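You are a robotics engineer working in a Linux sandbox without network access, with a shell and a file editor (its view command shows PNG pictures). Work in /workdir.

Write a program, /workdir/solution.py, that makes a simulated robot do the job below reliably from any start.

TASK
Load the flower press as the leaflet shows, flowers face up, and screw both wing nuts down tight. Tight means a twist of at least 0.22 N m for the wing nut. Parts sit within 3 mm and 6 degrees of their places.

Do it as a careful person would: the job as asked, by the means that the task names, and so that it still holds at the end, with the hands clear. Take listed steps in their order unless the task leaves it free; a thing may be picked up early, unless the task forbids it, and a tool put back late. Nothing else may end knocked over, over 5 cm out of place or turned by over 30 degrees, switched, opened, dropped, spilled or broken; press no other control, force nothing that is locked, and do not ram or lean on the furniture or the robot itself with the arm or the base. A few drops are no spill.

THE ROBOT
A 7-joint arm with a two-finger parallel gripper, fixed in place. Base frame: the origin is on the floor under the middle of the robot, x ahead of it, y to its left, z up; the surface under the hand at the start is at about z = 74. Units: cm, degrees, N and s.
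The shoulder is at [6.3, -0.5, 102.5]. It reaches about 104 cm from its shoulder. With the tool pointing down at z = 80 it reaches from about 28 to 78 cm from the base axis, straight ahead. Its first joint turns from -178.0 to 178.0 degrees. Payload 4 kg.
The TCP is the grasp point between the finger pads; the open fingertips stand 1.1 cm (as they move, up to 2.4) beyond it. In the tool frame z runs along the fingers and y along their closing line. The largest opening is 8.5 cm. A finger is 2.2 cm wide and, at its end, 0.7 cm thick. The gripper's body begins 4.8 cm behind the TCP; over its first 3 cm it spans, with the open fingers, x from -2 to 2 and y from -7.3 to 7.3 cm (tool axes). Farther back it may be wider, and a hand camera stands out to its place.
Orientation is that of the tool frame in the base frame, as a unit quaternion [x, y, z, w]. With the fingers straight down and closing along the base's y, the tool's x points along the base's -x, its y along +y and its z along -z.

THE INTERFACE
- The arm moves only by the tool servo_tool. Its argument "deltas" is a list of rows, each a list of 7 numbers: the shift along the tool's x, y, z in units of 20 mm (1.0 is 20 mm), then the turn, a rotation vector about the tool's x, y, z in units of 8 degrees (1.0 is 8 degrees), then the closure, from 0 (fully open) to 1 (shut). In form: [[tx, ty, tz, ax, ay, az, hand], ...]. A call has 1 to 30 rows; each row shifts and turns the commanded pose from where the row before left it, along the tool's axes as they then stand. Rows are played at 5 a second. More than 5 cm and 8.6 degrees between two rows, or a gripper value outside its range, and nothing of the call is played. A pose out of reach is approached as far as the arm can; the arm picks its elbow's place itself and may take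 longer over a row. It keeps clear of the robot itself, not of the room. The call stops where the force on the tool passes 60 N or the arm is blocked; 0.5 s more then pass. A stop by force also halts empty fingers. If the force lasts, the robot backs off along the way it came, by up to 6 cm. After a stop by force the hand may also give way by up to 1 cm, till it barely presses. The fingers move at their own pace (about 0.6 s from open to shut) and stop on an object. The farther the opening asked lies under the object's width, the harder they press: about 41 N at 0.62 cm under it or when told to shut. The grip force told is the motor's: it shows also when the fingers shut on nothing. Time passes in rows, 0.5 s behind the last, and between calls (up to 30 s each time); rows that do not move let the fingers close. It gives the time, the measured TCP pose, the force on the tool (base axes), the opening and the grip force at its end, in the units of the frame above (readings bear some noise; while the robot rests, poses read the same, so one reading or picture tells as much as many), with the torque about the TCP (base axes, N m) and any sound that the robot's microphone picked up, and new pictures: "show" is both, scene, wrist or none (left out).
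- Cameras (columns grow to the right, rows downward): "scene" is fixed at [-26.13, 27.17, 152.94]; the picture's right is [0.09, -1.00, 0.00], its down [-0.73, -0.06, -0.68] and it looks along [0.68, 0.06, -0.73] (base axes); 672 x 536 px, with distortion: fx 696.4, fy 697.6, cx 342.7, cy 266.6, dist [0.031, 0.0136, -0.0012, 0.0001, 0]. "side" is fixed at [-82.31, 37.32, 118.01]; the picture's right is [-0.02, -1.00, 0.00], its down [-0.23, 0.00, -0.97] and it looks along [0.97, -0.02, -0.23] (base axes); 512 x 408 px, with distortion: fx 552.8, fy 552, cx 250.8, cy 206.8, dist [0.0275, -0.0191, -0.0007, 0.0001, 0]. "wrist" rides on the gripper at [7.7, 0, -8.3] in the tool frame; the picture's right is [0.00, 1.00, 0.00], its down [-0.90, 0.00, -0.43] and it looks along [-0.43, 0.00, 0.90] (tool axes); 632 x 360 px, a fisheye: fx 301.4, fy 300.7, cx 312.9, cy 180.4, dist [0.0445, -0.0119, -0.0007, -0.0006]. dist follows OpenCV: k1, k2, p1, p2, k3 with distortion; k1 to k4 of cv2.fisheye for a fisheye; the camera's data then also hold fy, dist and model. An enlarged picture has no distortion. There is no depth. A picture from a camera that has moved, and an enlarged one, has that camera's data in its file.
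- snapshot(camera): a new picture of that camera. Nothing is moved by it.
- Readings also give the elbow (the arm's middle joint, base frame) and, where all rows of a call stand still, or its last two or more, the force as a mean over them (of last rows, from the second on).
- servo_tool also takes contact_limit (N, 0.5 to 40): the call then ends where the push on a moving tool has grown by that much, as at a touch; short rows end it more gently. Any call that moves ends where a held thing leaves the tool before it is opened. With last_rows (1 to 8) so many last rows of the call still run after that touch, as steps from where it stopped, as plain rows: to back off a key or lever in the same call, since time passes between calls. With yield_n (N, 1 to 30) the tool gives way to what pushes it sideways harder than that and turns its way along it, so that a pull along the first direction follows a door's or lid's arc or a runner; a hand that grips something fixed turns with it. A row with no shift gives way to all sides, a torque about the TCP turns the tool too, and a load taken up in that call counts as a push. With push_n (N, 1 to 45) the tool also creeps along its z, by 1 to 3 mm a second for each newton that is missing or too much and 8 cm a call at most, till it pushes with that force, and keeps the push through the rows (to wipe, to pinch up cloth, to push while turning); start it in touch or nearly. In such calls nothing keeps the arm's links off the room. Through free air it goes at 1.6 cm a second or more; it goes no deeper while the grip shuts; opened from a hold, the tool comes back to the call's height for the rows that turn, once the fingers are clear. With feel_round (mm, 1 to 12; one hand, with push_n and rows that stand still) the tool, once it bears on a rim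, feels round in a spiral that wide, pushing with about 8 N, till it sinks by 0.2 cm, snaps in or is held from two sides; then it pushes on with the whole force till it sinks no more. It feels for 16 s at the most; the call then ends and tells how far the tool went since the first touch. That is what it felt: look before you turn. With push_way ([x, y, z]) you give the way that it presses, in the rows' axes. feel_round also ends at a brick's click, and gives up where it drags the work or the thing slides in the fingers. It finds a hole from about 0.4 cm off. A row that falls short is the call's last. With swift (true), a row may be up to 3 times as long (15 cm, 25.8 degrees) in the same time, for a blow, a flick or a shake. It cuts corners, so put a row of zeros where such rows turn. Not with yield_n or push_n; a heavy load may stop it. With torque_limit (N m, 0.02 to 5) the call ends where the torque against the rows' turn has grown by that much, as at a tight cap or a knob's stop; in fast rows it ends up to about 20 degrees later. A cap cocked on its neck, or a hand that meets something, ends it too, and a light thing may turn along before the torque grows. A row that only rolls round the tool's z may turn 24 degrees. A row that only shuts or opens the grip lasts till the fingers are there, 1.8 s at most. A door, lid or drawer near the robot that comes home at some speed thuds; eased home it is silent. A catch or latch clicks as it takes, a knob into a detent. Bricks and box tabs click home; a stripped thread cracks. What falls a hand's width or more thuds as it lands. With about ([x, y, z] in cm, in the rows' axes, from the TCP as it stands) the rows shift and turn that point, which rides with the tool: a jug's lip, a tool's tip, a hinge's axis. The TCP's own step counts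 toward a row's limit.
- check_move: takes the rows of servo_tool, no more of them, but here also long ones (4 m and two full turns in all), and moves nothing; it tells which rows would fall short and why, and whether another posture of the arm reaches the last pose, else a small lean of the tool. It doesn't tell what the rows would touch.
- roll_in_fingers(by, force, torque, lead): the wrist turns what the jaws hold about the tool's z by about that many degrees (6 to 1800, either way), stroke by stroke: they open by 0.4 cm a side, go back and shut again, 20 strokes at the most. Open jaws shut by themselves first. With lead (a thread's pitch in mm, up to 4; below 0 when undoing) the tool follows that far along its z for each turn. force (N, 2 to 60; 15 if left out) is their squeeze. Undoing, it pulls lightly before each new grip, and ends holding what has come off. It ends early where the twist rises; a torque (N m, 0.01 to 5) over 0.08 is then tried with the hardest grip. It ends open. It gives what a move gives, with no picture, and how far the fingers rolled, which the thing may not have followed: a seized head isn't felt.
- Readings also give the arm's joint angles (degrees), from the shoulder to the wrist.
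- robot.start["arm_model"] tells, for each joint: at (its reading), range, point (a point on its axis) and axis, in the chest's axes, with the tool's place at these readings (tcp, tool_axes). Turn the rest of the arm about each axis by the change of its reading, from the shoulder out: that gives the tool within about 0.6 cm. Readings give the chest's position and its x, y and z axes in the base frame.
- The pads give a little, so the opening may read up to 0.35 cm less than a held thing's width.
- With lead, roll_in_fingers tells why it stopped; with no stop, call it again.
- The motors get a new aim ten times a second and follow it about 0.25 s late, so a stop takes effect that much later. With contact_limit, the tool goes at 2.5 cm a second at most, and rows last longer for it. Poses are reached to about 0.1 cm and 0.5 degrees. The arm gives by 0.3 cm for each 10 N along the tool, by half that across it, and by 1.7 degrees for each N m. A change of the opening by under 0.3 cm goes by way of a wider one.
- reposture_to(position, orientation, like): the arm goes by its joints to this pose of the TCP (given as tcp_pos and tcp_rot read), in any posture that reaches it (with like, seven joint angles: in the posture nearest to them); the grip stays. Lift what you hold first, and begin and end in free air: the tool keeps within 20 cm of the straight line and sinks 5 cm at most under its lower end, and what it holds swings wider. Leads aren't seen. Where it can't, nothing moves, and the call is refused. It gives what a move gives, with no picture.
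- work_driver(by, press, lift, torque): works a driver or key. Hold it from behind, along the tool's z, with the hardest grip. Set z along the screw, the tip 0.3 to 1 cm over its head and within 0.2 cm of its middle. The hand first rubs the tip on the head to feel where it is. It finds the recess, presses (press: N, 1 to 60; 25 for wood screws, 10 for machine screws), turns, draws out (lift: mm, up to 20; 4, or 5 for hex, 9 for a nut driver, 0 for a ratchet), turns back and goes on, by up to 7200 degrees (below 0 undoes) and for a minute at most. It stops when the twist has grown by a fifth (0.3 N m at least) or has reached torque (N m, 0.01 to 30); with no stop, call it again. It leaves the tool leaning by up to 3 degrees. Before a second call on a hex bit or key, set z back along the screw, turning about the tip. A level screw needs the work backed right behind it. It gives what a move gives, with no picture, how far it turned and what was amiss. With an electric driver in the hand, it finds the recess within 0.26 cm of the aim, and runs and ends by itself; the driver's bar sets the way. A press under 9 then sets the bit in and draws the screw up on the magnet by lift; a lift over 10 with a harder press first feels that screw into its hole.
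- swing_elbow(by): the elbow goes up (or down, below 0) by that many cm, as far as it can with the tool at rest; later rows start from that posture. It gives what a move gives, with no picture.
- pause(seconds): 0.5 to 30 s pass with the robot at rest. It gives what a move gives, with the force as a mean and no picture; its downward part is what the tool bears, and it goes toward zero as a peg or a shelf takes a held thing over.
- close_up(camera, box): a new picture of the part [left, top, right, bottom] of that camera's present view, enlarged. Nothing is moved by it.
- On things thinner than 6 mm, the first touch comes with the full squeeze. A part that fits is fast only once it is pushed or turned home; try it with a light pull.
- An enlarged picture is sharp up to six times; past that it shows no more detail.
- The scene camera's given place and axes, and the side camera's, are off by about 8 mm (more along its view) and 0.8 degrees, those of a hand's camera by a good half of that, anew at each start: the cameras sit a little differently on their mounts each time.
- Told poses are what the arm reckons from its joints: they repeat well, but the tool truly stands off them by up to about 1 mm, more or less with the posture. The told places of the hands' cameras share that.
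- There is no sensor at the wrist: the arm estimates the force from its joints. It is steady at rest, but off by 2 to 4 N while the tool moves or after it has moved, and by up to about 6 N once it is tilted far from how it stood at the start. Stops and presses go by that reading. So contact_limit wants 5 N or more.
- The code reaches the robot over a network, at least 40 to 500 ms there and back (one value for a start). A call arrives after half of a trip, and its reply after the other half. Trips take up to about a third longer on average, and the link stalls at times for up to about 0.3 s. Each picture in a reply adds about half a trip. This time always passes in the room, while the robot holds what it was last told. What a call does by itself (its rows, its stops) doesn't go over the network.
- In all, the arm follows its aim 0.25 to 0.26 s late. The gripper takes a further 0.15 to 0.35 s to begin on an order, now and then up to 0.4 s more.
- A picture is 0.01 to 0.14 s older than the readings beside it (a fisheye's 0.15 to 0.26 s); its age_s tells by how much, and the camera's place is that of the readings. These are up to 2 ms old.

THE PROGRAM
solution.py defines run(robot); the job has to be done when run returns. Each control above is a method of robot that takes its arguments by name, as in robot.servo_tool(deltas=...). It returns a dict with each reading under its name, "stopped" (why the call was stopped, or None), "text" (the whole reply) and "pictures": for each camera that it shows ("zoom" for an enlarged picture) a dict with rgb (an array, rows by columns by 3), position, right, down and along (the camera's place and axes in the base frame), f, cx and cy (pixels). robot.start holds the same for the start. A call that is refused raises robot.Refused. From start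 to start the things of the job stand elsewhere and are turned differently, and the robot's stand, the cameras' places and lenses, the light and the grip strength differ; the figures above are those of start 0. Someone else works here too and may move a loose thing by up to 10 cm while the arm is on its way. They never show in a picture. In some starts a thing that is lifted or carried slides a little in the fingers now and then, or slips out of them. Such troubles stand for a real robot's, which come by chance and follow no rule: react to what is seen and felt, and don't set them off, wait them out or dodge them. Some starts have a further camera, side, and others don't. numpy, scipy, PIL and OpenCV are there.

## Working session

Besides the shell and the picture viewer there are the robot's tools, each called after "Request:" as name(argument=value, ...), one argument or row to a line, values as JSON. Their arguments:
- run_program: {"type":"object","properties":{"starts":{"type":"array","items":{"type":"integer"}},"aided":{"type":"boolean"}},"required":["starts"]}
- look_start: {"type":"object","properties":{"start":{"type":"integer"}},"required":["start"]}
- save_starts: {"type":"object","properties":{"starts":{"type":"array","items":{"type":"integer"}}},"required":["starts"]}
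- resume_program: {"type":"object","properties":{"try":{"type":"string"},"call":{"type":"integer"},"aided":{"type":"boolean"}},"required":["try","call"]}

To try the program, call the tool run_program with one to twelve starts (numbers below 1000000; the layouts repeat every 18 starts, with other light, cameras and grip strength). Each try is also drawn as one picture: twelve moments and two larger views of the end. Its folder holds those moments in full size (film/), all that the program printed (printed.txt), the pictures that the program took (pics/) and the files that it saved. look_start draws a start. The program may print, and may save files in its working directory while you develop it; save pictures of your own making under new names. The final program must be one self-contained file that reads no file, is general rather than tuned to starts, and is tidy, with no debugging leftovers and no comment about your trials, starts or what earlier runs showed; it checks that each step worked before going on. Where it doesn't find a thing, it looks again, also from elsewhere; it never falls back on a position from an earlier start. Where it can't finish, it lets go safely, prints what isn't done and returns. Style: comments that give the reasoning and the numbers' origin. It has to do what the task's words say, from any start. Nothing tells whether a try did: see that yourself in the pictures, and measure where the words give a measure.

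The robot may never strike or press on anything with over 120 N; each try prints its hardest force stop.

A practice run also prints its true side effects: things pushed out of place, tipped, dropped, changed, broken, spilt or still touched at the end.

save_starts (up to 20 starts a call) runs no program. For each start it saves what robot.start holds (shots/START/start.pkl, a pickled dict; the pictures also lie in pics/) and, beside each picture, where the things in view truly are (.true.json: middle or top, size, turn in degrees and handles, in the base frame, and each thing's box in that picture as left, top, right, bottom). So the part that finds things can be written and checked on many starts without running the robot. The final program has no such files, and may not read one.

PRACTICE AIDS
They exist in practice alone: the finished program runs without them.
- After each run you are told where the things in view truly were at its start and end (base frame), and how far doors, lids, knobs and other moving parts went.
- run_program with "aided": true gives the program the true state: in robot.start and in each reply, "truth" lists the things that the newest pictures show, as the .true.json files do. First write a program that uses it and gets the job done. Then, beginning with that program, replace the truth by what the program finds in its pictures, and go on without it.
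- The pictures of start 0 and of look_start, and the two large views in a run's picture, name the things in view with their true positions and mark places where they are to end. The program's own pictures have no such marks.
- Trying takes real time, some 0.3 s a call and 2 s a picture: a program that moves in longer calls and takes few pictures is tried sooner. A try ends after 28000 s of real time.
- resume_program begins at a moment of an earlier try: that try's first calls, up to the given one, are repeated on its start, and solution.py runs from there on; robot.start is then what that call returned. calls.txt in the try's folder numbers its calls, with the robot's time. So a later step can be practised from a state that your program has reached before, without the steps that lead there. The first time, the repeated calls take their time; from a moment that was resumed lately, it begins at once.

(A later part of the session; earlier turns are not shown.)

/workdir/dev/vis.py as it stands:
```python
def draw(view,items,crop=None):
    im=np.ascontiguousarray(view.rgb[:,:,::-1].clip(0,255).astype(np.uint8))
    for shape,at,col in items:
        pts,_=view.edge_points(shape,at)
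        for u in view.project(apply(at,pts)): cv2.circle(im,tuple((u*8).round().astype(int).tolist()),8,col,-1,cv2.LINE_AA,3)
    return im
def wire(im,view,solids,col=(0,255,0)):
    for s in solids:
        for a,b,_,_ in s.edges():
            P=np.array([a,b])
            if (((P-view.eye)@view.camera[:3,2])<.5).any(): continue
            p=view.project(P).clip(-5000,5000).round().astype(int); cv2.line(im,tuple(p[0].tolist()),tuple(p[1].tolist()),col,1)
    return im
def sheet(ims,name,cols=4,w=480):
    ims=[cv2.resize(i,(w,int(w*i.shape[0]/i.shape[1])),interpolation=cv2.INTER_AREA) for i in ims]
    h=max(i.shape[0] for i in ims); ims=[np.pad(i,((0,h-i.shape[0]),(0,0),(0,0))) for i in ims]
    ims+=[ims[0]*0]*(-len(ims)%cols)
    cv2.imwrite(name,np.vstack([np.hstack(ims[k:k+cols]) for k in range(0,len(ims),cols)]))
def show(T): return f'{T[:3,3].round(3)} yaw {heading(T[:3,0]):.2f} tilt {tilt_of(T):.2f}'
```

View /workdir/tmp/m.png

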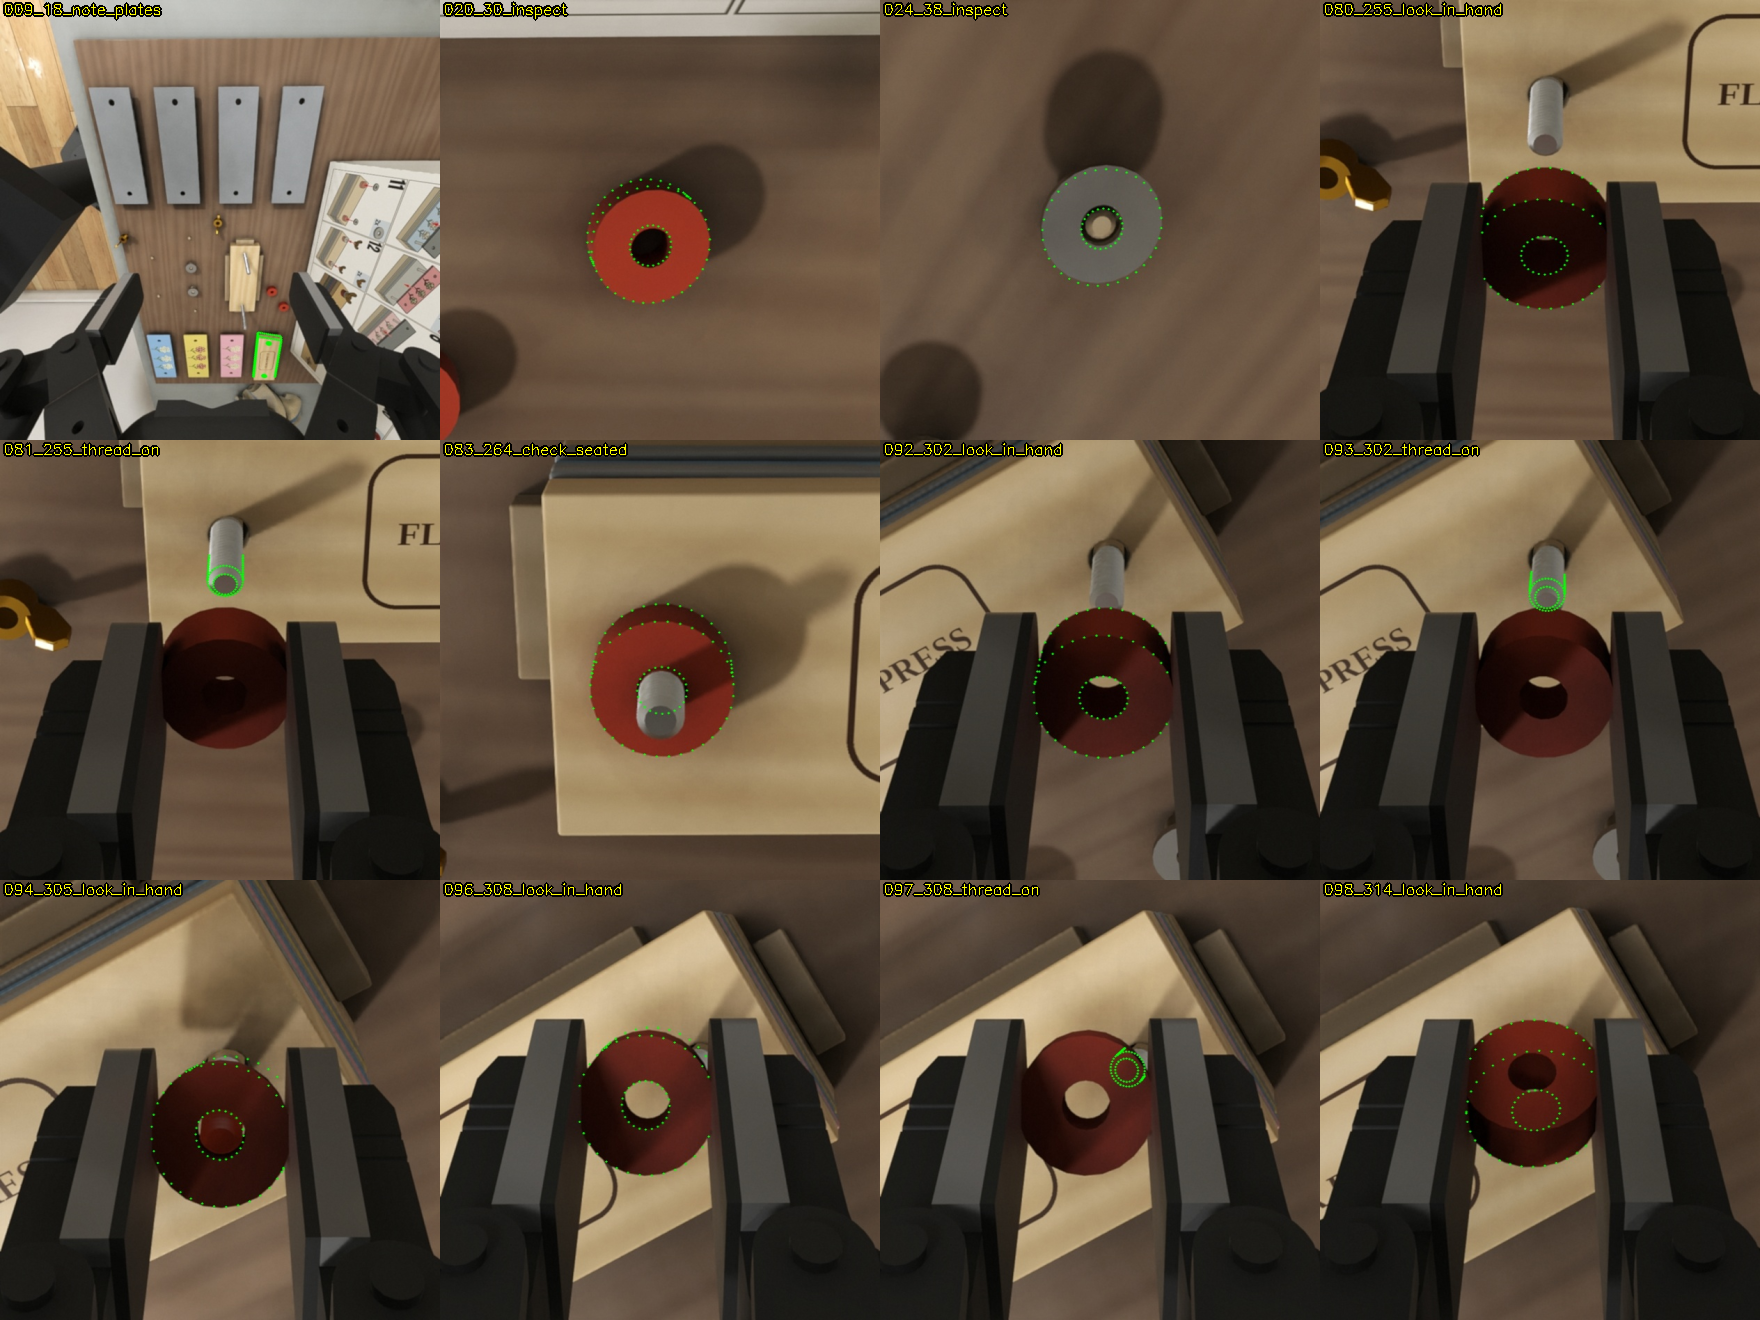

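```bash
cd /workdir && wc -l src/*.py && ls runs dev && cat dev/exp.sh && cat src/a_geometry.py src/b_models.py
```

```text
  175 src/a_geometry.py
   94 src/b_models.py
  142 src/c_vision.py
  249 src/d_finding.py
  150 src/e_arm.py
  163 src/f_planning.py
  415 src/g_job.py
   91 src/h_nuts.py
 1479 total
dev:
ba0.py
e1.py
e2.py
exp.sh
geo1.py
geo2.py
geo3.py
lib0.py
load.py
mont.py
t1.py
t2.py
t3.py
t4.py
t5.py
trace.py
vis.py

runs:
002_start0
003_start0
004_start0
005_start10
005_start11
005_start13
005_start3
005_start7
007_start4
#!/bin/bash
# experiment: all sources + tracing + the given script
cd /workdir; cat src/*.py dev/vis.py dev/trace.py $1 > solution.py; python3 -m py_compile solution.py
import functools
import itertools

import cv2
import numpy as np
from scipy.optimize import least_squares, linear_sum_assignment
from scipy.spatial.transform import Rotation

EX, EY, EZ = np.eye(3)


# ---------------------------------------------------------------- poses (4 x 4 matrices, cm and degrees)

def pose(rotation=np.eye(3), place=(0, 0, 0)):
    matrix = np.eye(4)
    matrix[:3, :3], matrix[:3, 3] = rotation, place
    return matrix


def shift(x=0.0, y=0.0, z=0.0):
    return pose(place=(x, y, z))


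def turn(axis, degrees):
    return pose(Rotation.from_rotvec(np.radians(degrees) * np.asarray(axis, float)).as_matrix())


def inverse(matrix):
    return np.linalg.inv(matrix)


def apply(matrix, points):
    return np.asarray(points, float) @ matrix[:3, :3].T + matrix[:3, 3]


def unit(vectors):
    return vectors / np.maximum(np.linalg.norm(vectors, axis=-1, keepdims=True), 1e-9)


def wrap(degrees, period=360):
    return (degrees + period / 2) % period - period / 2


def heading(vector):
    return np.degrees(np.arctan2(vector[1], vector[0]))


def angle_between(a, b):
    return np.degrees(np.arccos(np.clip(unit(a) @ unit(b), -1, 1)))


def tilt_of(matrix):
    return angle_between(matrix[:3, 2], EZ)


def distance(a, b):
    return np.linalg.norm(a[:3, 3] - b[:3, 3])


def level(place, degrees=0.0):
    """An upright frame at the place, its x along the given heading."""
    return shift(*place) @ turn(EZ, degrees)


def pointing_down(place, degrees):
    """The tool with its fingers straight down and its x (the camera's side) along the given heading."""
    return level(place, degrees) @ turn(EX, 180)


def least_turn(a, b):
    """The smallest turn that takes the direction a to the direction b."""
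    return turn(unit(np.cross(a, b)), angle_between(a, b))


# ---------------------------------------------------------------- shapes made of convex prisms

def circle(radius, centre=(0, 0), corners=36):
    angles = np.arange(corners) * 2 * np.pi / corners
    return np.column_stack([np.cos(angles), np.sin(angles)]) * radius + centre


def rectangle(x0, x1, y0, y1):
    return np.array([[x0, y0], [x1, y0], [x1, y1], [x0, y1]], float)


def raised(outline, z):
    return np.column_stack([outline, np.full(len(outline), z)])


class Prism:
    """A convex outline (anticlockwise) drawn out from z = low to z = high, then set at a pose."""

    def __init__(self, outline, low, high, at=np.eye(4)):
        outline = np.asarray(outline, float)
        self.plan, self.at = (outline, low, high), at
        side = np.roll(outline, -1, axis=0) - outline
        normals = np.vstack([raised(unit(side[:, ::-1] * [1, -1]), 0), -EZ, EZ])
        self.low, self.high = apply(at, raised(outline, low)), apply(at, raised(outline, high))
        self.corners = np.vstack([self.low, self.high])
        self.normals = normals @ at[:3, :3].T
        self.offsets = (self.corners @ self.normals.T).max(axis=0)

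    def placed(self, at):
        return Prism(*self.plan, at @ self.at)

    def skin(self, spacing):
        """Points all over the surface, about so far apart."""
        def steps(a, b):
            return np.linspace(a, b, int(np.linalg.norm(b - a, axis=-1).max() / spacing) + 2)

        rings = [0 * self.low + self.low.mean(axis=0), self.low, self.high, 0 * self.high + self.high.mean(axis=0)]
        return np.vstack([steps(p, q)[1:] for a, b in zip(rings, rings[1:]) for ring in steps(a, b)[1:]
                          for p, q in zip(ring, np.roll(ring, 1, axis=0))])

    def edges(self):
        """Each edge as its two ends and the normals of the two faces that meet there."""
        count = len(self.low)
        for i in range(count):
            j = (i + 1) % count
            yield self.low[i], self.low[j], self.normals[i], self.normals[-2]
            yield self.high[i], self.high[j], self.normals[i], self.normals[-1]
            yield self.low[j], self.high[j], self.normals[i], self.normals[j]

    def crossing(self, points, eye):
        """Where the lines from the points (0) to the eye (1) enter and leave; they miss if enter > leave."""
        rate = (eye - points) @ self.normals.T
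        at = (self.offsets - points @ self.normals.T) / np.where(np.abs(rate) < 1e-9, 1e-9, rate)
        return np.where(rate < 0, at, -np.inf).max(axis=1), np.where(rate >= 0, at, np.inf).min(axis=1)

    def hides(self, points, eye):
        enter, leave = self.crossing(points, eye)
        return (enter < leave) & (leave > 1e-3) & (enter < 1)


def box(x0, x1, y0, y1, z0, z1, at=np.eye(4)):
    return Prism(rectangle(x0, x1, y0, y1), z0, z1, at)


class Shape:
    """What a part looks like: its solids, the rims on its flat faces, and points along all their edges.

    A rim is (centre x, z, radius, +1 or -1 for the way its face looks). use(point) picks the solids' edges
    that show reliably.
    """

    def __init__(self, solids, rims, spacing, use=None):
        self.solids = solids
        samples = []
        for index, solid in enumerate(solids):
            for a, b, first, second in solid.edges():
                count = max(1, round(np.linalg.norm(b - a) / spacing))
                for point in a + np.outer((np.arange(count) + 0.5) / count, b - a):
                    if use is None or use(point):
                        samples.append([*point, *unit(b - a), *first, *second, index])
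        for x, z, radius, way in rims:
            for c, s in circle(1, corners=24):
                samples.append([x + radius * c, radius * s, z, -s, c, 0, *way * EZ, *way * EZ, 0])
        samples = np.array(samples)
        self.points, self.tangents, self.first, self.second = np.split(samples[:, :12], 4, axis=1)
        self.owner = samples[:, 12]
        # The facets of a round wall meet at 10 degrees and make no line; a rim has the same face twice.
        meet = (self.first * self.second).sum(axis=1)
        self.sharp = (meet < 0.5) | (meet > 0.9999)
        self.corners = np.vstack([solid.corners for solid in solids])
        self.middle = (self.corners.min(axis=0) + self.corners.max(axis=0)) / 2
        self.radius = np.linalg.norm(self.corners - self.middle, axis=1).max()

    def seen_from(self, eye):
        """The indices of the edge points that are in sight."""
        sight = eye - self.points
        first, second = (sight * self.first).sum(axis=1) > 0, (sight * self.second).sum(axis=1) > 0
        index = np.flatnonzero((first != second) | (first & second & self.sharp))
        for number, solid in enumerate(self.solids):
            index = index[(self.owner[index] == number) | ~solid.hides(self.points[index], eye)]
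        return index


# ---------------------------------------------------------------- the kit, as measured in close-ups
# Each part's frame is in the middle of its underside, with z up through its hole or holes.

STUD_X = 5.9            # the studs, and the holes of all plates, are this far from the middle
STUD_TOP, BASE_THICK = 6.7, 1.5
HUB_RADIUS, HUB_HEIGHT, WING_SPAN = 0.663, 0.805, 3.44
RING_RADIUS = 0.955     # buffers and washers alike
WING = [(0.5, 0.12), (1.19, 0.42), (1.71, 1.12), (1.72, 1.59), (1.39, 1.83), (0.96, 1.68), (0.5, 0.7)]
THICKNESS = {"felt pad": 0.4, "yellow card": 0.3, "blue card": 0.3, "pink card": 0.3, "lid": 1.0,
             "buffer": 0.8, "washer": 0.2}


def plate_shape(thickness):
    rims = [(x, z, 0.375, way) for x in (-STUD_X, STUD_X) for z, way in ((0, -1), (thickness, 1))]
    return Shape([box(-7.5, 7.5, -2.5, 2.5, 0, thickness)], rims, 0.4)


def ring_shape(thickness, use=None):
    return Shape([Prism(circle(RING_RADIUS), 0, thickness)], [(0, 0, 0.33, -1), (0, thickness, 0.33, 1)],
                 0.15, use=use)


SHAPES = {name: plate_shape(THICKNESS[name]) for name in ("felt pad", "yellow card", "blue card", "pink card", "lid")}
SHAPES["buffer"] = ring_shape(THICKNESS["buffer"])
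SHAPES["washer"] = ring_shape(THICKNESS["washer"], use=lambda p: p[2] > 0.19)  # its wall mirrors the wood
SHAPES["wing nut"] = Shape(
    [Prism(circle(HUB_RADIUS), 0, HUB_HEIGHT)]
    + [Prism(WING, -0.135, 0.135, turn(EZ, a) @ turn(EX, 90)) for a in (0, 180)],
    [(0, 0, 0.33, -1), (0, HUB_HEIGHT, 0.33, 1)], 0.11)

PLATES, RINGS = ("felt pad", "yellow card", "blue card", "pink card", "lid"), ("buffer", "washer")
# Log red/green and log green/blue, both less the grey felt's, and the share of the face that has a pattern.
LOOKS = {"felt pad": (0, 0, 0), "yellow card": (0.07, 0.45, 0.1), "blue card": (-0.2, -0.12, 0.1),
         "pink card": (0.17, -0.03, 0.1), "lid": (0.08, 0.16, 0.05)}


def stud_shape(places):
    """Studs in the press's frame: M6, chamfered to a 4 mm flat. Their upper 1 cm shows over a full stack."""
    return Shape([Prism(circle(0.301, (x, 0)), STUD_TOP - 1, STUD_TOP - 0.11) for x in places],
                 [(x, STUD_TOP, 0.2, 1) for x in places], 0.06, use=lambda p: p[2] > STUD_TOP - 0.99)


STUDS, STUD = stud_shape((-STUD_X, STUD_X)), stud_shape((0,))
PRESS = [box(-7.5, 7.5, -2.5, 2.5, 0, BASE_THICK)] + [Prism(circle(0.3, (x, 0), 8), 0, STUD_TOP) for x in (-STUD_X, STUD_X)]

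# The board's frame is on its face under the middle of the press, x along the press, y away from the robot.
TABLE_TOP, BOARD_THICK, RISER_HEIGHT = 74.0, 1.2, 0.8
RISERS = [(x, y) for x in (-22.5, 22.5) for y in (-17.8, -9.8, -1.8, 6.2)]
LEAFLET = box(-21.4, 21.4, 0, 0.3, 0, 31, shift(y=12.4) @ turn(EX, -25))
BOARD = [box(-35, 35, -21.5, 31.5, -BOARD_THICK, 0), LEAFLET,
         box(-5.2, 5.2, -3.4, 3.4, 0, 0.7), box(-8.3, 8.3, -1.6, 1.6, 0, 0.7),              # the fences round the press
         *[box(x - 6, x + 6, y - 1.7, y + 1.7, 0, RISER_HEIGHT) for x, y in RISERS],
         *[Prism(circle(0.65, (x, -9.5), 8), 0, 1.05) for x in (-2.8, 2.8)],                # the washers' posts
         *[Prism(circle(0.3, (side * x, y), 8), 0, 0.45) for x, y in ((4.6, -16.6), (8.6, -9.6)) for side in (-1, 1)]]


# ---------------------------------------------------------------- the hand, in the tool frame

OPEN = 8.5
# The hand camera as the robot tells it; the true mount is found at each start.
TOLD_MOUNT = shift(7.69, 0, -8.3) @ turn(EY, -25.45) @ turn(EZ, 90)
ACROSS = turn(EZ, 90) @ turn(EX, 90)  # for outlines that are drawn in the tool's y and z


def fingertip(gap):
    """How far the fingertips stand beyond the TCP: they swing on 5.7 cm links (checked by touching the board)."""
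    return np.sqrt(5.715 ** 2 - (gap / 2 - 0.6) ** 2) - 3.295


def fingertip_shape(gap):
    """The pads' front end edges as the hand camera sees them: rounding makes them look 0.3 cm short."""
    end = fingertip(gap) - 0.31
    pads = [box(-1.1, 1.1, gap / 2, gap / 2 + 0.65, end - 3.4, end, turn(EZ, a)) for a in (0, 180)]
    return Shape(pads, [], 0.04, use=lambda p: p[0] > 1.09 and p[2] > end - 0.01 and 0.1 < abs(p[1]) - gap / 2 < 0.55)


def finger_solids(gap):
    """The two pads and the fingers' ends behind them."""
    tip, inner = fingertip(gap), gap / 2
    back = [(inner + 0.2, tip - 4.5), (inner + 2.3, tip - 4.5), (inner + 1.4, tip - 1.2), (inner + 0.75, tip - 0.9),
            (inner + 0.2, tip - 0.9)]
    finger = [box(-1.1, 1.1, inner, inner + 0.72, tip - 3.75, tip), Prism(back, -0.8, 0.8, ACROSS)]
    return finger + [solid.placed(turn(EZ, 180)) for solid in finger]


def hand_solids(gap):
    """The rest, as the side camera shows it: links, palm, wrist, camera, plug, and the arm's own sensor."""
    tip, inner = fingertip(gap), gap / 2
    links = Prism([(0.8, -10.5), (7.3, -9), (7.3, -7), (inner + 2.6, tip - 3.8), (inner + 0.3, tip - 3.8), (0.8, -8)],
                  -1.95, 1.95, ACROSS)
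    return [links, links.placed(turn(EZ, 180)), box(-2, 2, -3, 3, -10.5, -4.8), Prism(circle(4.2, corners=10), -35, -10.5),
            box(4, 10.4, -1.7, 1.7, -13, -8.9), box(-5.1, -2.7, -1.7, 1.7, -13.2, -9), box(3.5, 8.7, -4.7, 4.7, -17.7, -14.7)]
```

```bash
cd /workdir && cat src/c_vision.py src/d_finding.py
```

```text
# ---------------------------------------------------------------- pictures, and shapes fitted to their edges

def sample(image, pixels):
    """The image's values at pixel places that are given as rows by columns by 2."""
    pixels = pixels.astype(np.float32)
    return cv2.remap(image, pixels[..., 0], pixels[..., 1], cv2.INTER_LINEAR, borderMode=cv2.BORDER_REPLICATE)


class View:
    """A picture without distortion, the pose of its camera, and the solids that may stand in front of things."""

    def __init__(self, picture, camera, tool=None, screens=()):
        self.rgb = picture["rgb"].astype(np.float32)
        self.f, self.centre = picture["f"], np.array([picture["cx"], picture["cy"]])
        self.camera, self.tool, self.screens = camera, tool, list(screens)
        self.size = np.array(self.rgb.shape[1::-1])
        self.contrasts = {}

    @property
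    def eye(self):
        return self.camera[:3, 3]

    def project(self, points):
        local = (points - self.eye) @ self.camera[:3, :3]
        return local[..., :2] / np.maximum(local[..., 2:], 0.1) * self.f + self.centre

    def ray(self, pixel):
        return self.camera[:3, :3] @ np.append((np.asarray(pixel) - self.centre) / self.f, 1)

    def on_level(self, pixel, z):
        ray = self.ray(pixel)
        return self.eye + ray * (z - self.eye[2]) / ray[2]

    def pixels_per_cm(self, point):
        return self.f / max((point - self.eye) @ self.camera[:3, 2], 1)

    def shows(self, points):
        pixels = self.project(points)
        shown = ((pixels > 4) & (pixels < self.size - 5)).all(axis=-1)
        for screen in self.screens:
            shown &= ~screen.hides(points, self.eye)
        return shown

    def contrast(self, blur):
        """Log brightness and two log colour ratios. Colour counts for more, as shadows hardly change it."""
        if blur not in self.contrasts:
            r, g, b = np.moveaxis(np.log(cv2.GaussianBlur(self.rgb, (0, 0), blur) + 25), 2, 0)
            self.contrasts[blur] = np.dstack([(r + g + b) / 3, 2.5 * (r - g), 2.5 * (g - b)])
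        return self.contrasts[blur]

    def edge_points(self, shape, at):
        """The shape's edge points that this view shows, and the normals of those edges in the picture."""
        index = shape.seen_from(apply(inverse(at), self.eye))
        index = index[self.shows(apply(at, shape.points[index]))]
        points = shape.points[index]
        along = self.project(apply(at, points + 0.01 * shape.tangents[index])) - self.project(apply(at, points))
        return points, unit(along[:, ::-1] * [1, -1])


def nudged(shape, steps):
    """Poses for rows of (x, y, z in cm, turns about x, y, z in degrees), about the shape's middle."""
    steps = np.atleast_2d(steps)
    poses = np.tile(np.eye(4), (len(steps), 1, 1))
    poses[:, :3, :3] = Rotation.from_rotvec(np.radians(steps[:, 3:])).as_matrix()
    poses[:, :3, 3] = shape.middle + steps[:, :3] - poses[:, :3, :3] @ shape.middle
    return poses


def moved(poses, points):
    return np.einsum("kij,nj->kni", poses[:, :3, :3], points) + poses[:, None, :3, 3]


def search(shape, at, view, spans, step):
    """The pose within +-spans (as in nudged) whose edges lie best on the picture's, tried every step cm."""
    points, normals = view.edge_points(shape, at)
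    if len(points) < 12:
        return at
    strides = [step] * 3 + [np.degrees(step / shape.radius)] * 3
    axes = [np.arange(-int(span / stride), int(span / stride) + 1) * stride for span, stride in zip(spans, strides)]
    poses = at @ nudged(shape, np.array(list(itertools.product(*axes))))
    blur = round(max(1.0, 0.4 * step * view.pixels_per_cm(at[:3, 3])), 1)
    image, scores = view.contrast(blur), []
    for some in np.array_split(poses, len(poses) // 2000 + 1):
        pixels = view.project(moved(some, points))
        change = sample(image, pixels + 1.2 * blur * normals) - sample(image, pixels - 1.2 * blur * normals)
        scores.append(np.tanh(np.linalg.norm(change, axis=2) / 0.4).mean(axis=1))
    return poses[np.argmax(np.concatenate(scores))]


def edge_offsets(view, pixels, normals, reach):
    """For each pixel, how far along its normal the likeliest edge within reach lies, and how plain that is."""
    steps = np.arange(-np.ceil(reach) - 3, np.ceil(reach) + 3.1, 0.5)
    lines = pixels[:, None] + steps[:, None] * normals[:, None]
    along = (normals[:, ::-1] * [1, -1])[:, None]

    def slope(image):
        profile = sum(sample(image, lines + aside * along) for aside in (-1.5, 0, 1.5)) / 3
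        return np.linalg.norm(profile[:, 4:] - profile[:, :-4], axis=2)

    strength, plain, steps = slope(view.contrast(0.8)), slope(view.rgb), steps[2:-2]
    peaks = (strength >= np.roll(strength, 1, axis=1)) & (strength >= np.roll(strength, -1, axis=1))
    merit = peaks * np.sqrt(strength) * np.exp(-0.7 * (steps / reach) ** 2) * (np.abs(steps) <= reach)
    best = merit.argmax(axis=1)
    # The logarithm pulls an edge toward its dark side, so its exact place is taken from the plain values.
    weights = plain ** 3 * (np.abs(steps - steps[best][:, None]) <= 1.5) + 1e-9
    rows = np.arange(len(best))
    return (weights * steps).sum(axis=1) / weights.sum(axis=1), strength[rows, best] * (merit[rows, best] > 0)


def fit(shape, at, views, reach, spread):
    """Draws the shape onto the views' edges from up to reach cm off; spread says how free it is (as in nudged).

    Returns the pose and the share of the shape's edges in sight that were met within about a pixel.
    """
    spread = np.asarray(spread, float)
    probes = nudged(shape, np.vstack([np.zeros(6), np.diag(spread) * 1e-3]))
    total, share = np.zeros(6), 0.0
    for stage in (1, 0.7, 0.5, 0.35, 0.25, 0.15, 0, 0):
        slopes, offsets, weights, limits = [], [], [], []
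        for view in views:
            points, normals = view.edge_points(shape, at)
            if len(points):
                pixels = view.project(moved(at @ probes, points))
                limit = max(3.0, stage * reach * view.pixels_per_cm(at[:3, 3]))
                offset, strength = edge_offsets(view, pixels[0], normals, limit)
                slopes.append(((pixels[1:] - pixels[0]) * normals).sum(axis=2).T * 1e3)
                offsets.append(offset)
                weights.append(np.clip((strength - 0.03) / 0.12, 0, 1))  # grain alone gives about 0.03
                limits.append(np.full(len(points), limit))
        if sum(map(len, offsets)) < 12:
            return at, 0.0
        slopes, offsets, weights, limits = map(np.concatenate, (slopes, offsets, weights, limits))
        step = np.zeros(6)
        for _ in range(5):
            weighted = slopes.T * weights / (1 + ((offsets - slopes @ step) / (0.3 * limits)) ** 2) ** 2
            step = np.linalg.solve(weighted @ slopes + 4 * np.eye(6), weighted @ offsets - 4 * total)
        total += step
        at = at @ nudged(shape, step * spread)[0]
        share = np.mean((np.abs(offsets - slopes @ step) < 1.5) & (weights > 0.25))
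    return at, share


# ---------------------------------------------------------------- finding things without knowing where they are

def overhead(view, image, frame, half, cell):
    """The image as seen from straight above, on a square in the frame's plane; and where that is in sight."""
    ticks = np.arange(-half, half + cell / 2, cell)
    points = apply(frame, np.dstack([*np.meshgrid(ticks, ticks), np.zeros((len(ticks),) * 2)]))
    shown = view.shows(points[::3, ::3].reshape(-1, 3)).reshape(points[::3, ::3].shape[:2])
    shown = cv2.resize(shown.astype(np.uint8), points.shape[:2], interpolation=cv2.INTER_NEAREST)
    return sample(image, view.project(points)), shown


def peaks(score, least, apart):
    """The rows and columns of the score's best places, best first, no two within so many cells."""
    score, found = score * (score >= cv2.dilate(score, np.ones((5, 5)))), []
    while score.max() > least and len(found) < 16:
        row, column = np.unravel_index(score.argmax(), score.shape)
        found.append((row, column))
        cv2.circle(score, (int(column), int(row)), apart, 0, -1)
    return found


def find_plates(view, frame, half):
    """Frames on the upper faces of 15 x 5 cm plates with two dark holes that lie near the frame's plane."""
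    cell = 0.2
    image, shown = overhead(view, view.contrast(0.8), frame, half, cell)
    size, middle = shown.shape, (len(shown) - 1) / 2
    brightness = image[..., 0]
    hole = np.tanh((cv2.blur(brightness, (9, 9)) - cv2.blur(brightness, (3, 3))).clip(0) / 0.25)
    hole = cv2.dilate(hole, np.ones((5, 5))) * shown

    def at(values, x, y):
        return np.roll(values, (-round(y / cell), -round(x / cell)), axis=(0, 1))

    def step(values, x, y):
        aside = np.sign([x, y]) * 0.5
        return np.tanh(np.linalg.norm(at(values, x + aside[0], y + aside[1])
                                      - at(values, x - aside[0], y - aside[1]), axis=2) / 0.4)

    best, angles = np.zeros(size, np.float32), np.zeros(size)
    for angle in range(0, 180, 5):
        warp = cv2.getRotationMatrix2D((middle, middle), angle, 1)
        turned, holes = cv2.warpAffine(image, warp, size), cv2.warpAffine(hole, warp, size)
        lengthwise, crosswise = cv2.blur(turned, (65, 3)), cv2.blur(turned, (3, 19))
        sides = step(lengthwise, 0, 2.5) + step(lengthwise, 0, -2.5) + step(crosswise, 7.5, 0) + step(crosswise, -7.5, 0)
        score = sides / 4 * np.sqrt(np.minimum(at(holes, STUD_X, 0), at(holes, -STUD_X, 0)))
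        score = cv2.warpAffine(score, warp, size, flags=cv2.WARP_INVERSE_MAP | cv2.INTER_LINEAR)
        angles[score > best] = angle
        best = np.maximum(best, score)
    return [frame @ level(((column - middle) * cell, (row - middle) * cell, 0), angles[row, column])
            for row, column in peaks(best, 0.4, 20)]


def board_from_plates(plates, z):
    """The board's frame that puts most of these plates on its risers, and how many that are."""
    places, risers = np.array([plate[:2, 3] for plate in plates]), raised(np.array(RISERS), 0)
    best = (None, 0)
    for plate, riser in itertools.product(plates, risers):
        frame = level((*plate[:2, 3], z), heading(plate[:3, 0]))
        if frame[:2, 1] @ frame[:2, 3] < 0:
            frame = frame @ turn(EZ, 180)
        frame = frame @ shift(*-riser)
        for tolerance in (4.0, 2.0):  # a plate's own heading is good to 3 degrees, or 3 cm at the other column
            gaps = np.linalg.norm(places[:, None] - apply(frame, risers)[:, :2], axis=2)
            near = gaps.min(axis=1) < tolerance
            seen, known = places[near] @ [1, 1j], risers[gaps.argmin(axis=1)[near], :2] @ [1, 1j]
            if near.sum() > 1:
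                rotation = np.vdot(known - known.mean(), seen - seen.mean())
                origin = seen.mean() - np.exp(1j * np.angle(rotation)) * known.mean()
                frame = level((origin.real, origin.imag, z), np.degrees(np.angle(rotation)))
        # Only a column with both its end risers taken tells the rows apart.
        if near.sum() > best[1] and np.ptp(known.imag) > 20:
            best = (frame, near.sum())
    return best


def plate_looks(view, face):
    """Of a plate's upper face: log brightness, log red/green, log green/blue, and how much pattern it bears."""
    def logs(xs, ys):
        points = raised(np.array(list(itertools.product(xs, ys))), 0)
        return np.log(sample(view.rgb, view.project(apply(face, points))[None])[0] + 5)

    r, g, b = np.median(logs(np.arange(-7, 7.1, 0.5), (-2.05, 2.05)), axis=0)
    middle = logs(np.arange(-4, 4.1, 0.2), np.arange(-1.4, 1.5, 0.2))
    off_colour = np.linalg.norm(np.diff(middle) - [g - r, b - g], axis=1) > 0.15
    return np.array([(r + g + b) / 3, r - g, g - b, min(off_colour.mean(), 0.1)])


def sight_plates(views, frames, half):
    """For each plate that the views show near these planes: a list of (view, pose of its upper face, looks)."""
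    plates = []
    for view, frame in itertools.product(views, frames):
        for face in find_plates(view, frame, half):
            fits = []
            for name in ("felt pad", "lid"):
                at = search(SHAPES[name], face @ shift(z=-THICKNESS[name]), view, [0.3, 0.3, 0.9, 0, 0, 3], 0.15)
                at, share = fit(SHAPES[name], at, [view], 0.25, [1, 1, 1, 5, 5, 5])
                fits.append((share, at @ shift(z=THICKNESS[name])))
                if share < 0.35:
                    break
            share, face = max(fits, key=lambda entry: entry[0])
            if share > 0.65 and view.shows(apply(face, raised(rectangle(-6, 6, -2, 2), 0))).all():
                face = face if face[:3, 0] @ frames[0][:3, 0] > 0 else face @ turn(EZ, 180)
                same = [seen for seen in plates if distance(seen[0][1], face) < 2.5]
                if not same:
                    plates.append([(view, face, plate_looks(view, face))])
                elif same[0][-1][0] is not view:
                    same[0].append((view, face, plate_looks(view, face)))
    return plates


def tint(view, name):
    """For each pixel, how brassy (for a nut) or how red (for a buffer) it is: 0.5 on the part, 0.1 on wood."""
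    r, g, b = np.moveaxis(cv2.GaussianBlur(view.rgb, (0, 0), 0.8) + 8, 2, 0)
    return (g - b) / (g + b) if name == "wing nut" else (r - g) / (r + g)


def likeness(view, name, frame, half, cell):
    """For each cell of the overhead square, how much it looks like the middle of such a small part."""
    if name != "washer":
        image, shown = overhead(view, tint(view, name), frame, half, cell)
        return shown * (cv2.GaussianBlur(image, (0, 0), 0.25 / cell) - cv2.GaussianBlur(image, (0, 0), 1.5 / cell) / 2)
    # Steel takes any brightness, so a washer is known by an edge all round its rim and another round its hole.
    image, shown = overhead(view, view.contrast(0.8), frame, half, cell)

    def edge_round(radius, width):
        steps = [np.roll(image, np.round(way * (radius + width) / cell).astype(int), axis=(0, 1))
                 - np.roll(image, np.round(way * (radius - width) / cell).astype(int), axis=(0, 1))
                 for way in circle(1, corners=12)]
        return np.tanh(np.linalg.norm(steps, axis=3) / 0.3).mean(axis=0)

    plain = 1 - edge_round(RING_RADIUS + 0.65, 0.2)
    return shown * edge_round(RING_RADIUS, 0.25) ** 2 * np.sqrt(edge_round(0.33, 0.3) * plain) * np.exp(
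        -cv2.GaussianBlur(np.linalg.norm(image[..., 1:], axis=2), (0, 0), 0.4 / cell)) * 0.8


def find_small(views, name, frame, half):
    """The places where such a part seems to lie, the likeliest first."""
    cell = 0.125
    # Heights are not known yet, so a part's place differs by about 1 cm from view to view.
    scores = np.sort([cv2.dilate(likeness(view, name, frame, half, cell), np.ones((9, 9))) for view in views], axis=0)
    score = cv2.GaussianBlur(scores[-2:].mean(axis=0), (0, 0), 2)
    return [apply(frame, (column * cell - half, row * cell - half, 0)) for row, column in peaks(score, 0.19, 18)]


def meeting_point(views, pixels):
    """The point nearest to the lines of sight through these pixels."""
    across = [np.eye(3) - np.outer(*[unit(view.ray(pixel))] * 2) for view, pixel in zip(views, pixels)]
    return np.linalg.solve(sum(across), sum(part @ view.eye for part, view in zip(across, views)))


class Silhouette:
    """The brassy or red patch nearest to a point, to compare with what a shape would cover."""
    SIZE, PER_CM = 64, 13

    def __init__(self, view, name, point):
        self.view, self.scale = view, self.PER_CM / view.pixels_per_cm(point)
        image = tint(view, name)
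        mask = (image > max(0.27, 0.6 * np.percentile(image, 99))).astype(np.uint8)
        mask = cv2.morphologyEx(mask, cv2.MORPH_CLOSE, np.ones((5, 5)))
        outlines = cv2.findContours(mask, cv2.RETR_EXTERNAL, cv2.CHAIN_APPROX_NONE)[0]
        outlines = [line[:, 0] for line in outlines if 0.8 < cv2.contourArea(line) / view.pixels_per_cm(point) ** 2 < 7]
        if not outlines:
            raise Setback(f"no {name} where one seemed to be")
        outline = min(outlines, key=lambda line: np.linalg.norm(line.mean(axis=0) - view.project(point)))
        self.mask, self.middle = self.centred([outline])

    def centred(self, outlines):
        """The area within the outlines as a small mask round its centroid, and that centroid."""
        middle = np.vstack(outlines).mean(axis=0)
        for _ in range(2):
            mask = np.zeros((self.SIZE,) * 2, np.uint8)
            for outline in outlines:
                cv2.fillPoly(mask, [(((outline - middle) * self.scale + self.SIZE / 2) * 16).astype(np.int32)], 1, shift=4)
            moments = cv2.moments(mask)
            middle = middle + (np.array([moments["m10"], moments["m01"]]) / moments["m00"] - self.SIZE / 2) / self.scale
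        return mask, middle

    def compare(self, shape, at):
        """The overlap with the shape once their centroids meet, and where the shape's middle then shows."""
        mask, middle = self.centred([cv2.convexHull(self.view.project(apply(at, solid.corners)).astype(np.float32))[:, 0]
                                     for solid in shape.solids])
        overlap = np.count_nonzero(mask & self.mask) / np.count_nonzero(mask | self.mask)
        return overlap, self.view.project(apply(at, shape.middle)) + self.middle - middle


def poses_by_silhouette(views, name, point):
    """A few poses of a nut or buffer, lying any way up, that would give its patches in two views."""
    shape = SHAPES[name]
    patches = [Silhouette(view, name, point) for view in views]
    middle = meeting_point(views, [patch.middle for patch in patches])

    def judged(attitude):
        overlaps, pixels = zip(*[patch.compare(shape, shift(*middle) @ attitude @ shift(*-shape.middle))
                                 for patch in patches])
        return np.mean(overlaps), pixels, attitude

    def best(attitudes):
        return sorted(map(judged, attitudes), key=lambda entry: -entry[0])

    nut = name == "wing nut"  # a ring looks the same turned about its axis or upside down
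    spins = range(0, 180, 20) if nut else [0]
    ranked = best(turn(EZ, way) @ turn(EY, tilt) @ turn(EZ, spin) for tilt in range(0, 181 if nut else 91, 18)
                  for way in np.linspace(0, 360, int(20 * np.sin(np.radians(tilt))) + 1, endpoint=False)
                  for spin in spins)
    poses = []
    for entry in ranked[:5] + best(turn(EZ, spin) for spin in spins)[:1]:
        for step in (8, 8, 4, 4, 2):
            entry = best([entry[2]] + [entry[2] @ turn(axis, way) for axis in np.eye(3) for way in (-step, step)])[0]
        poses.append((shift(*meeting_point(views, entry[1])) @ entry[2] @ shift(*-shape.middle), entry[0]))
    return poses


def undistorted(picture):
    """A fixed camera's picture as a View."""
    f, cx, cy = picture["f"], picture["cx"], picture["cy"]
    lens = np.array([[f, 0, cx], [0, picture.get("fy", f), cy], [0, 0, 1]])
    rgb = cv2.undistort(picture["rgb"], lens, np.asarray(picture.get("dist", np.zeros(5)), float), None,
                        np.array([[f, 0, cx], [0, f, cy], [0, 0, 1]]))
    return View({**picture, "rgb": rgb}, told_camera(picture))


def told_camera(picture):
    axes = np.column_stack([picture["right"], picture["down"], picture["along"]])
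    return pose(Rotation.from_matrix(axes).as_matrix(), picture["position"])


def solve_mount(sightings):
    """The hand camera's true mount, but for its place along the tool, from plates seen in several views.

    sightings are those of sight_plates. With the right mount, every view of a plate puts it at one level place.
    """
    marks = raised(rectangle(-STUD_X, STUD_X, -1.5, 1.5), 0)

    def mount(values):
        return shift(values[0], values[1], 0) @ TOLD_MOUNT @ pose(Rotation.from_rotvec(values[2:5] / 50).as_matrix())

    def misses(values):
        rows = []
        for seen, (x, y, z, angle) in zip(sightings, values[5:].reshape(-1, 4)):
            points = apply(level(seen[0][1][:3, 3] + [x, y, z], heading(seen[0][1][:3, 0]) + angle), marks)
            for view, at, _ in seen:
                true_to_told = view.camera @ inverse(view.tool @ mount(values))
                rows.append(view.project(apply(true_to_told, points)) - view.project(apply(at, marks)))
        return np.concatenate(rows).ravel()

    solved = least_squares(misses, np.zeros(5 + 4 * len(sightings)), loss="soft_l1", f_scale=0.3)
    return mount(solved.x), np.median(np.abs(solved.fun))
```

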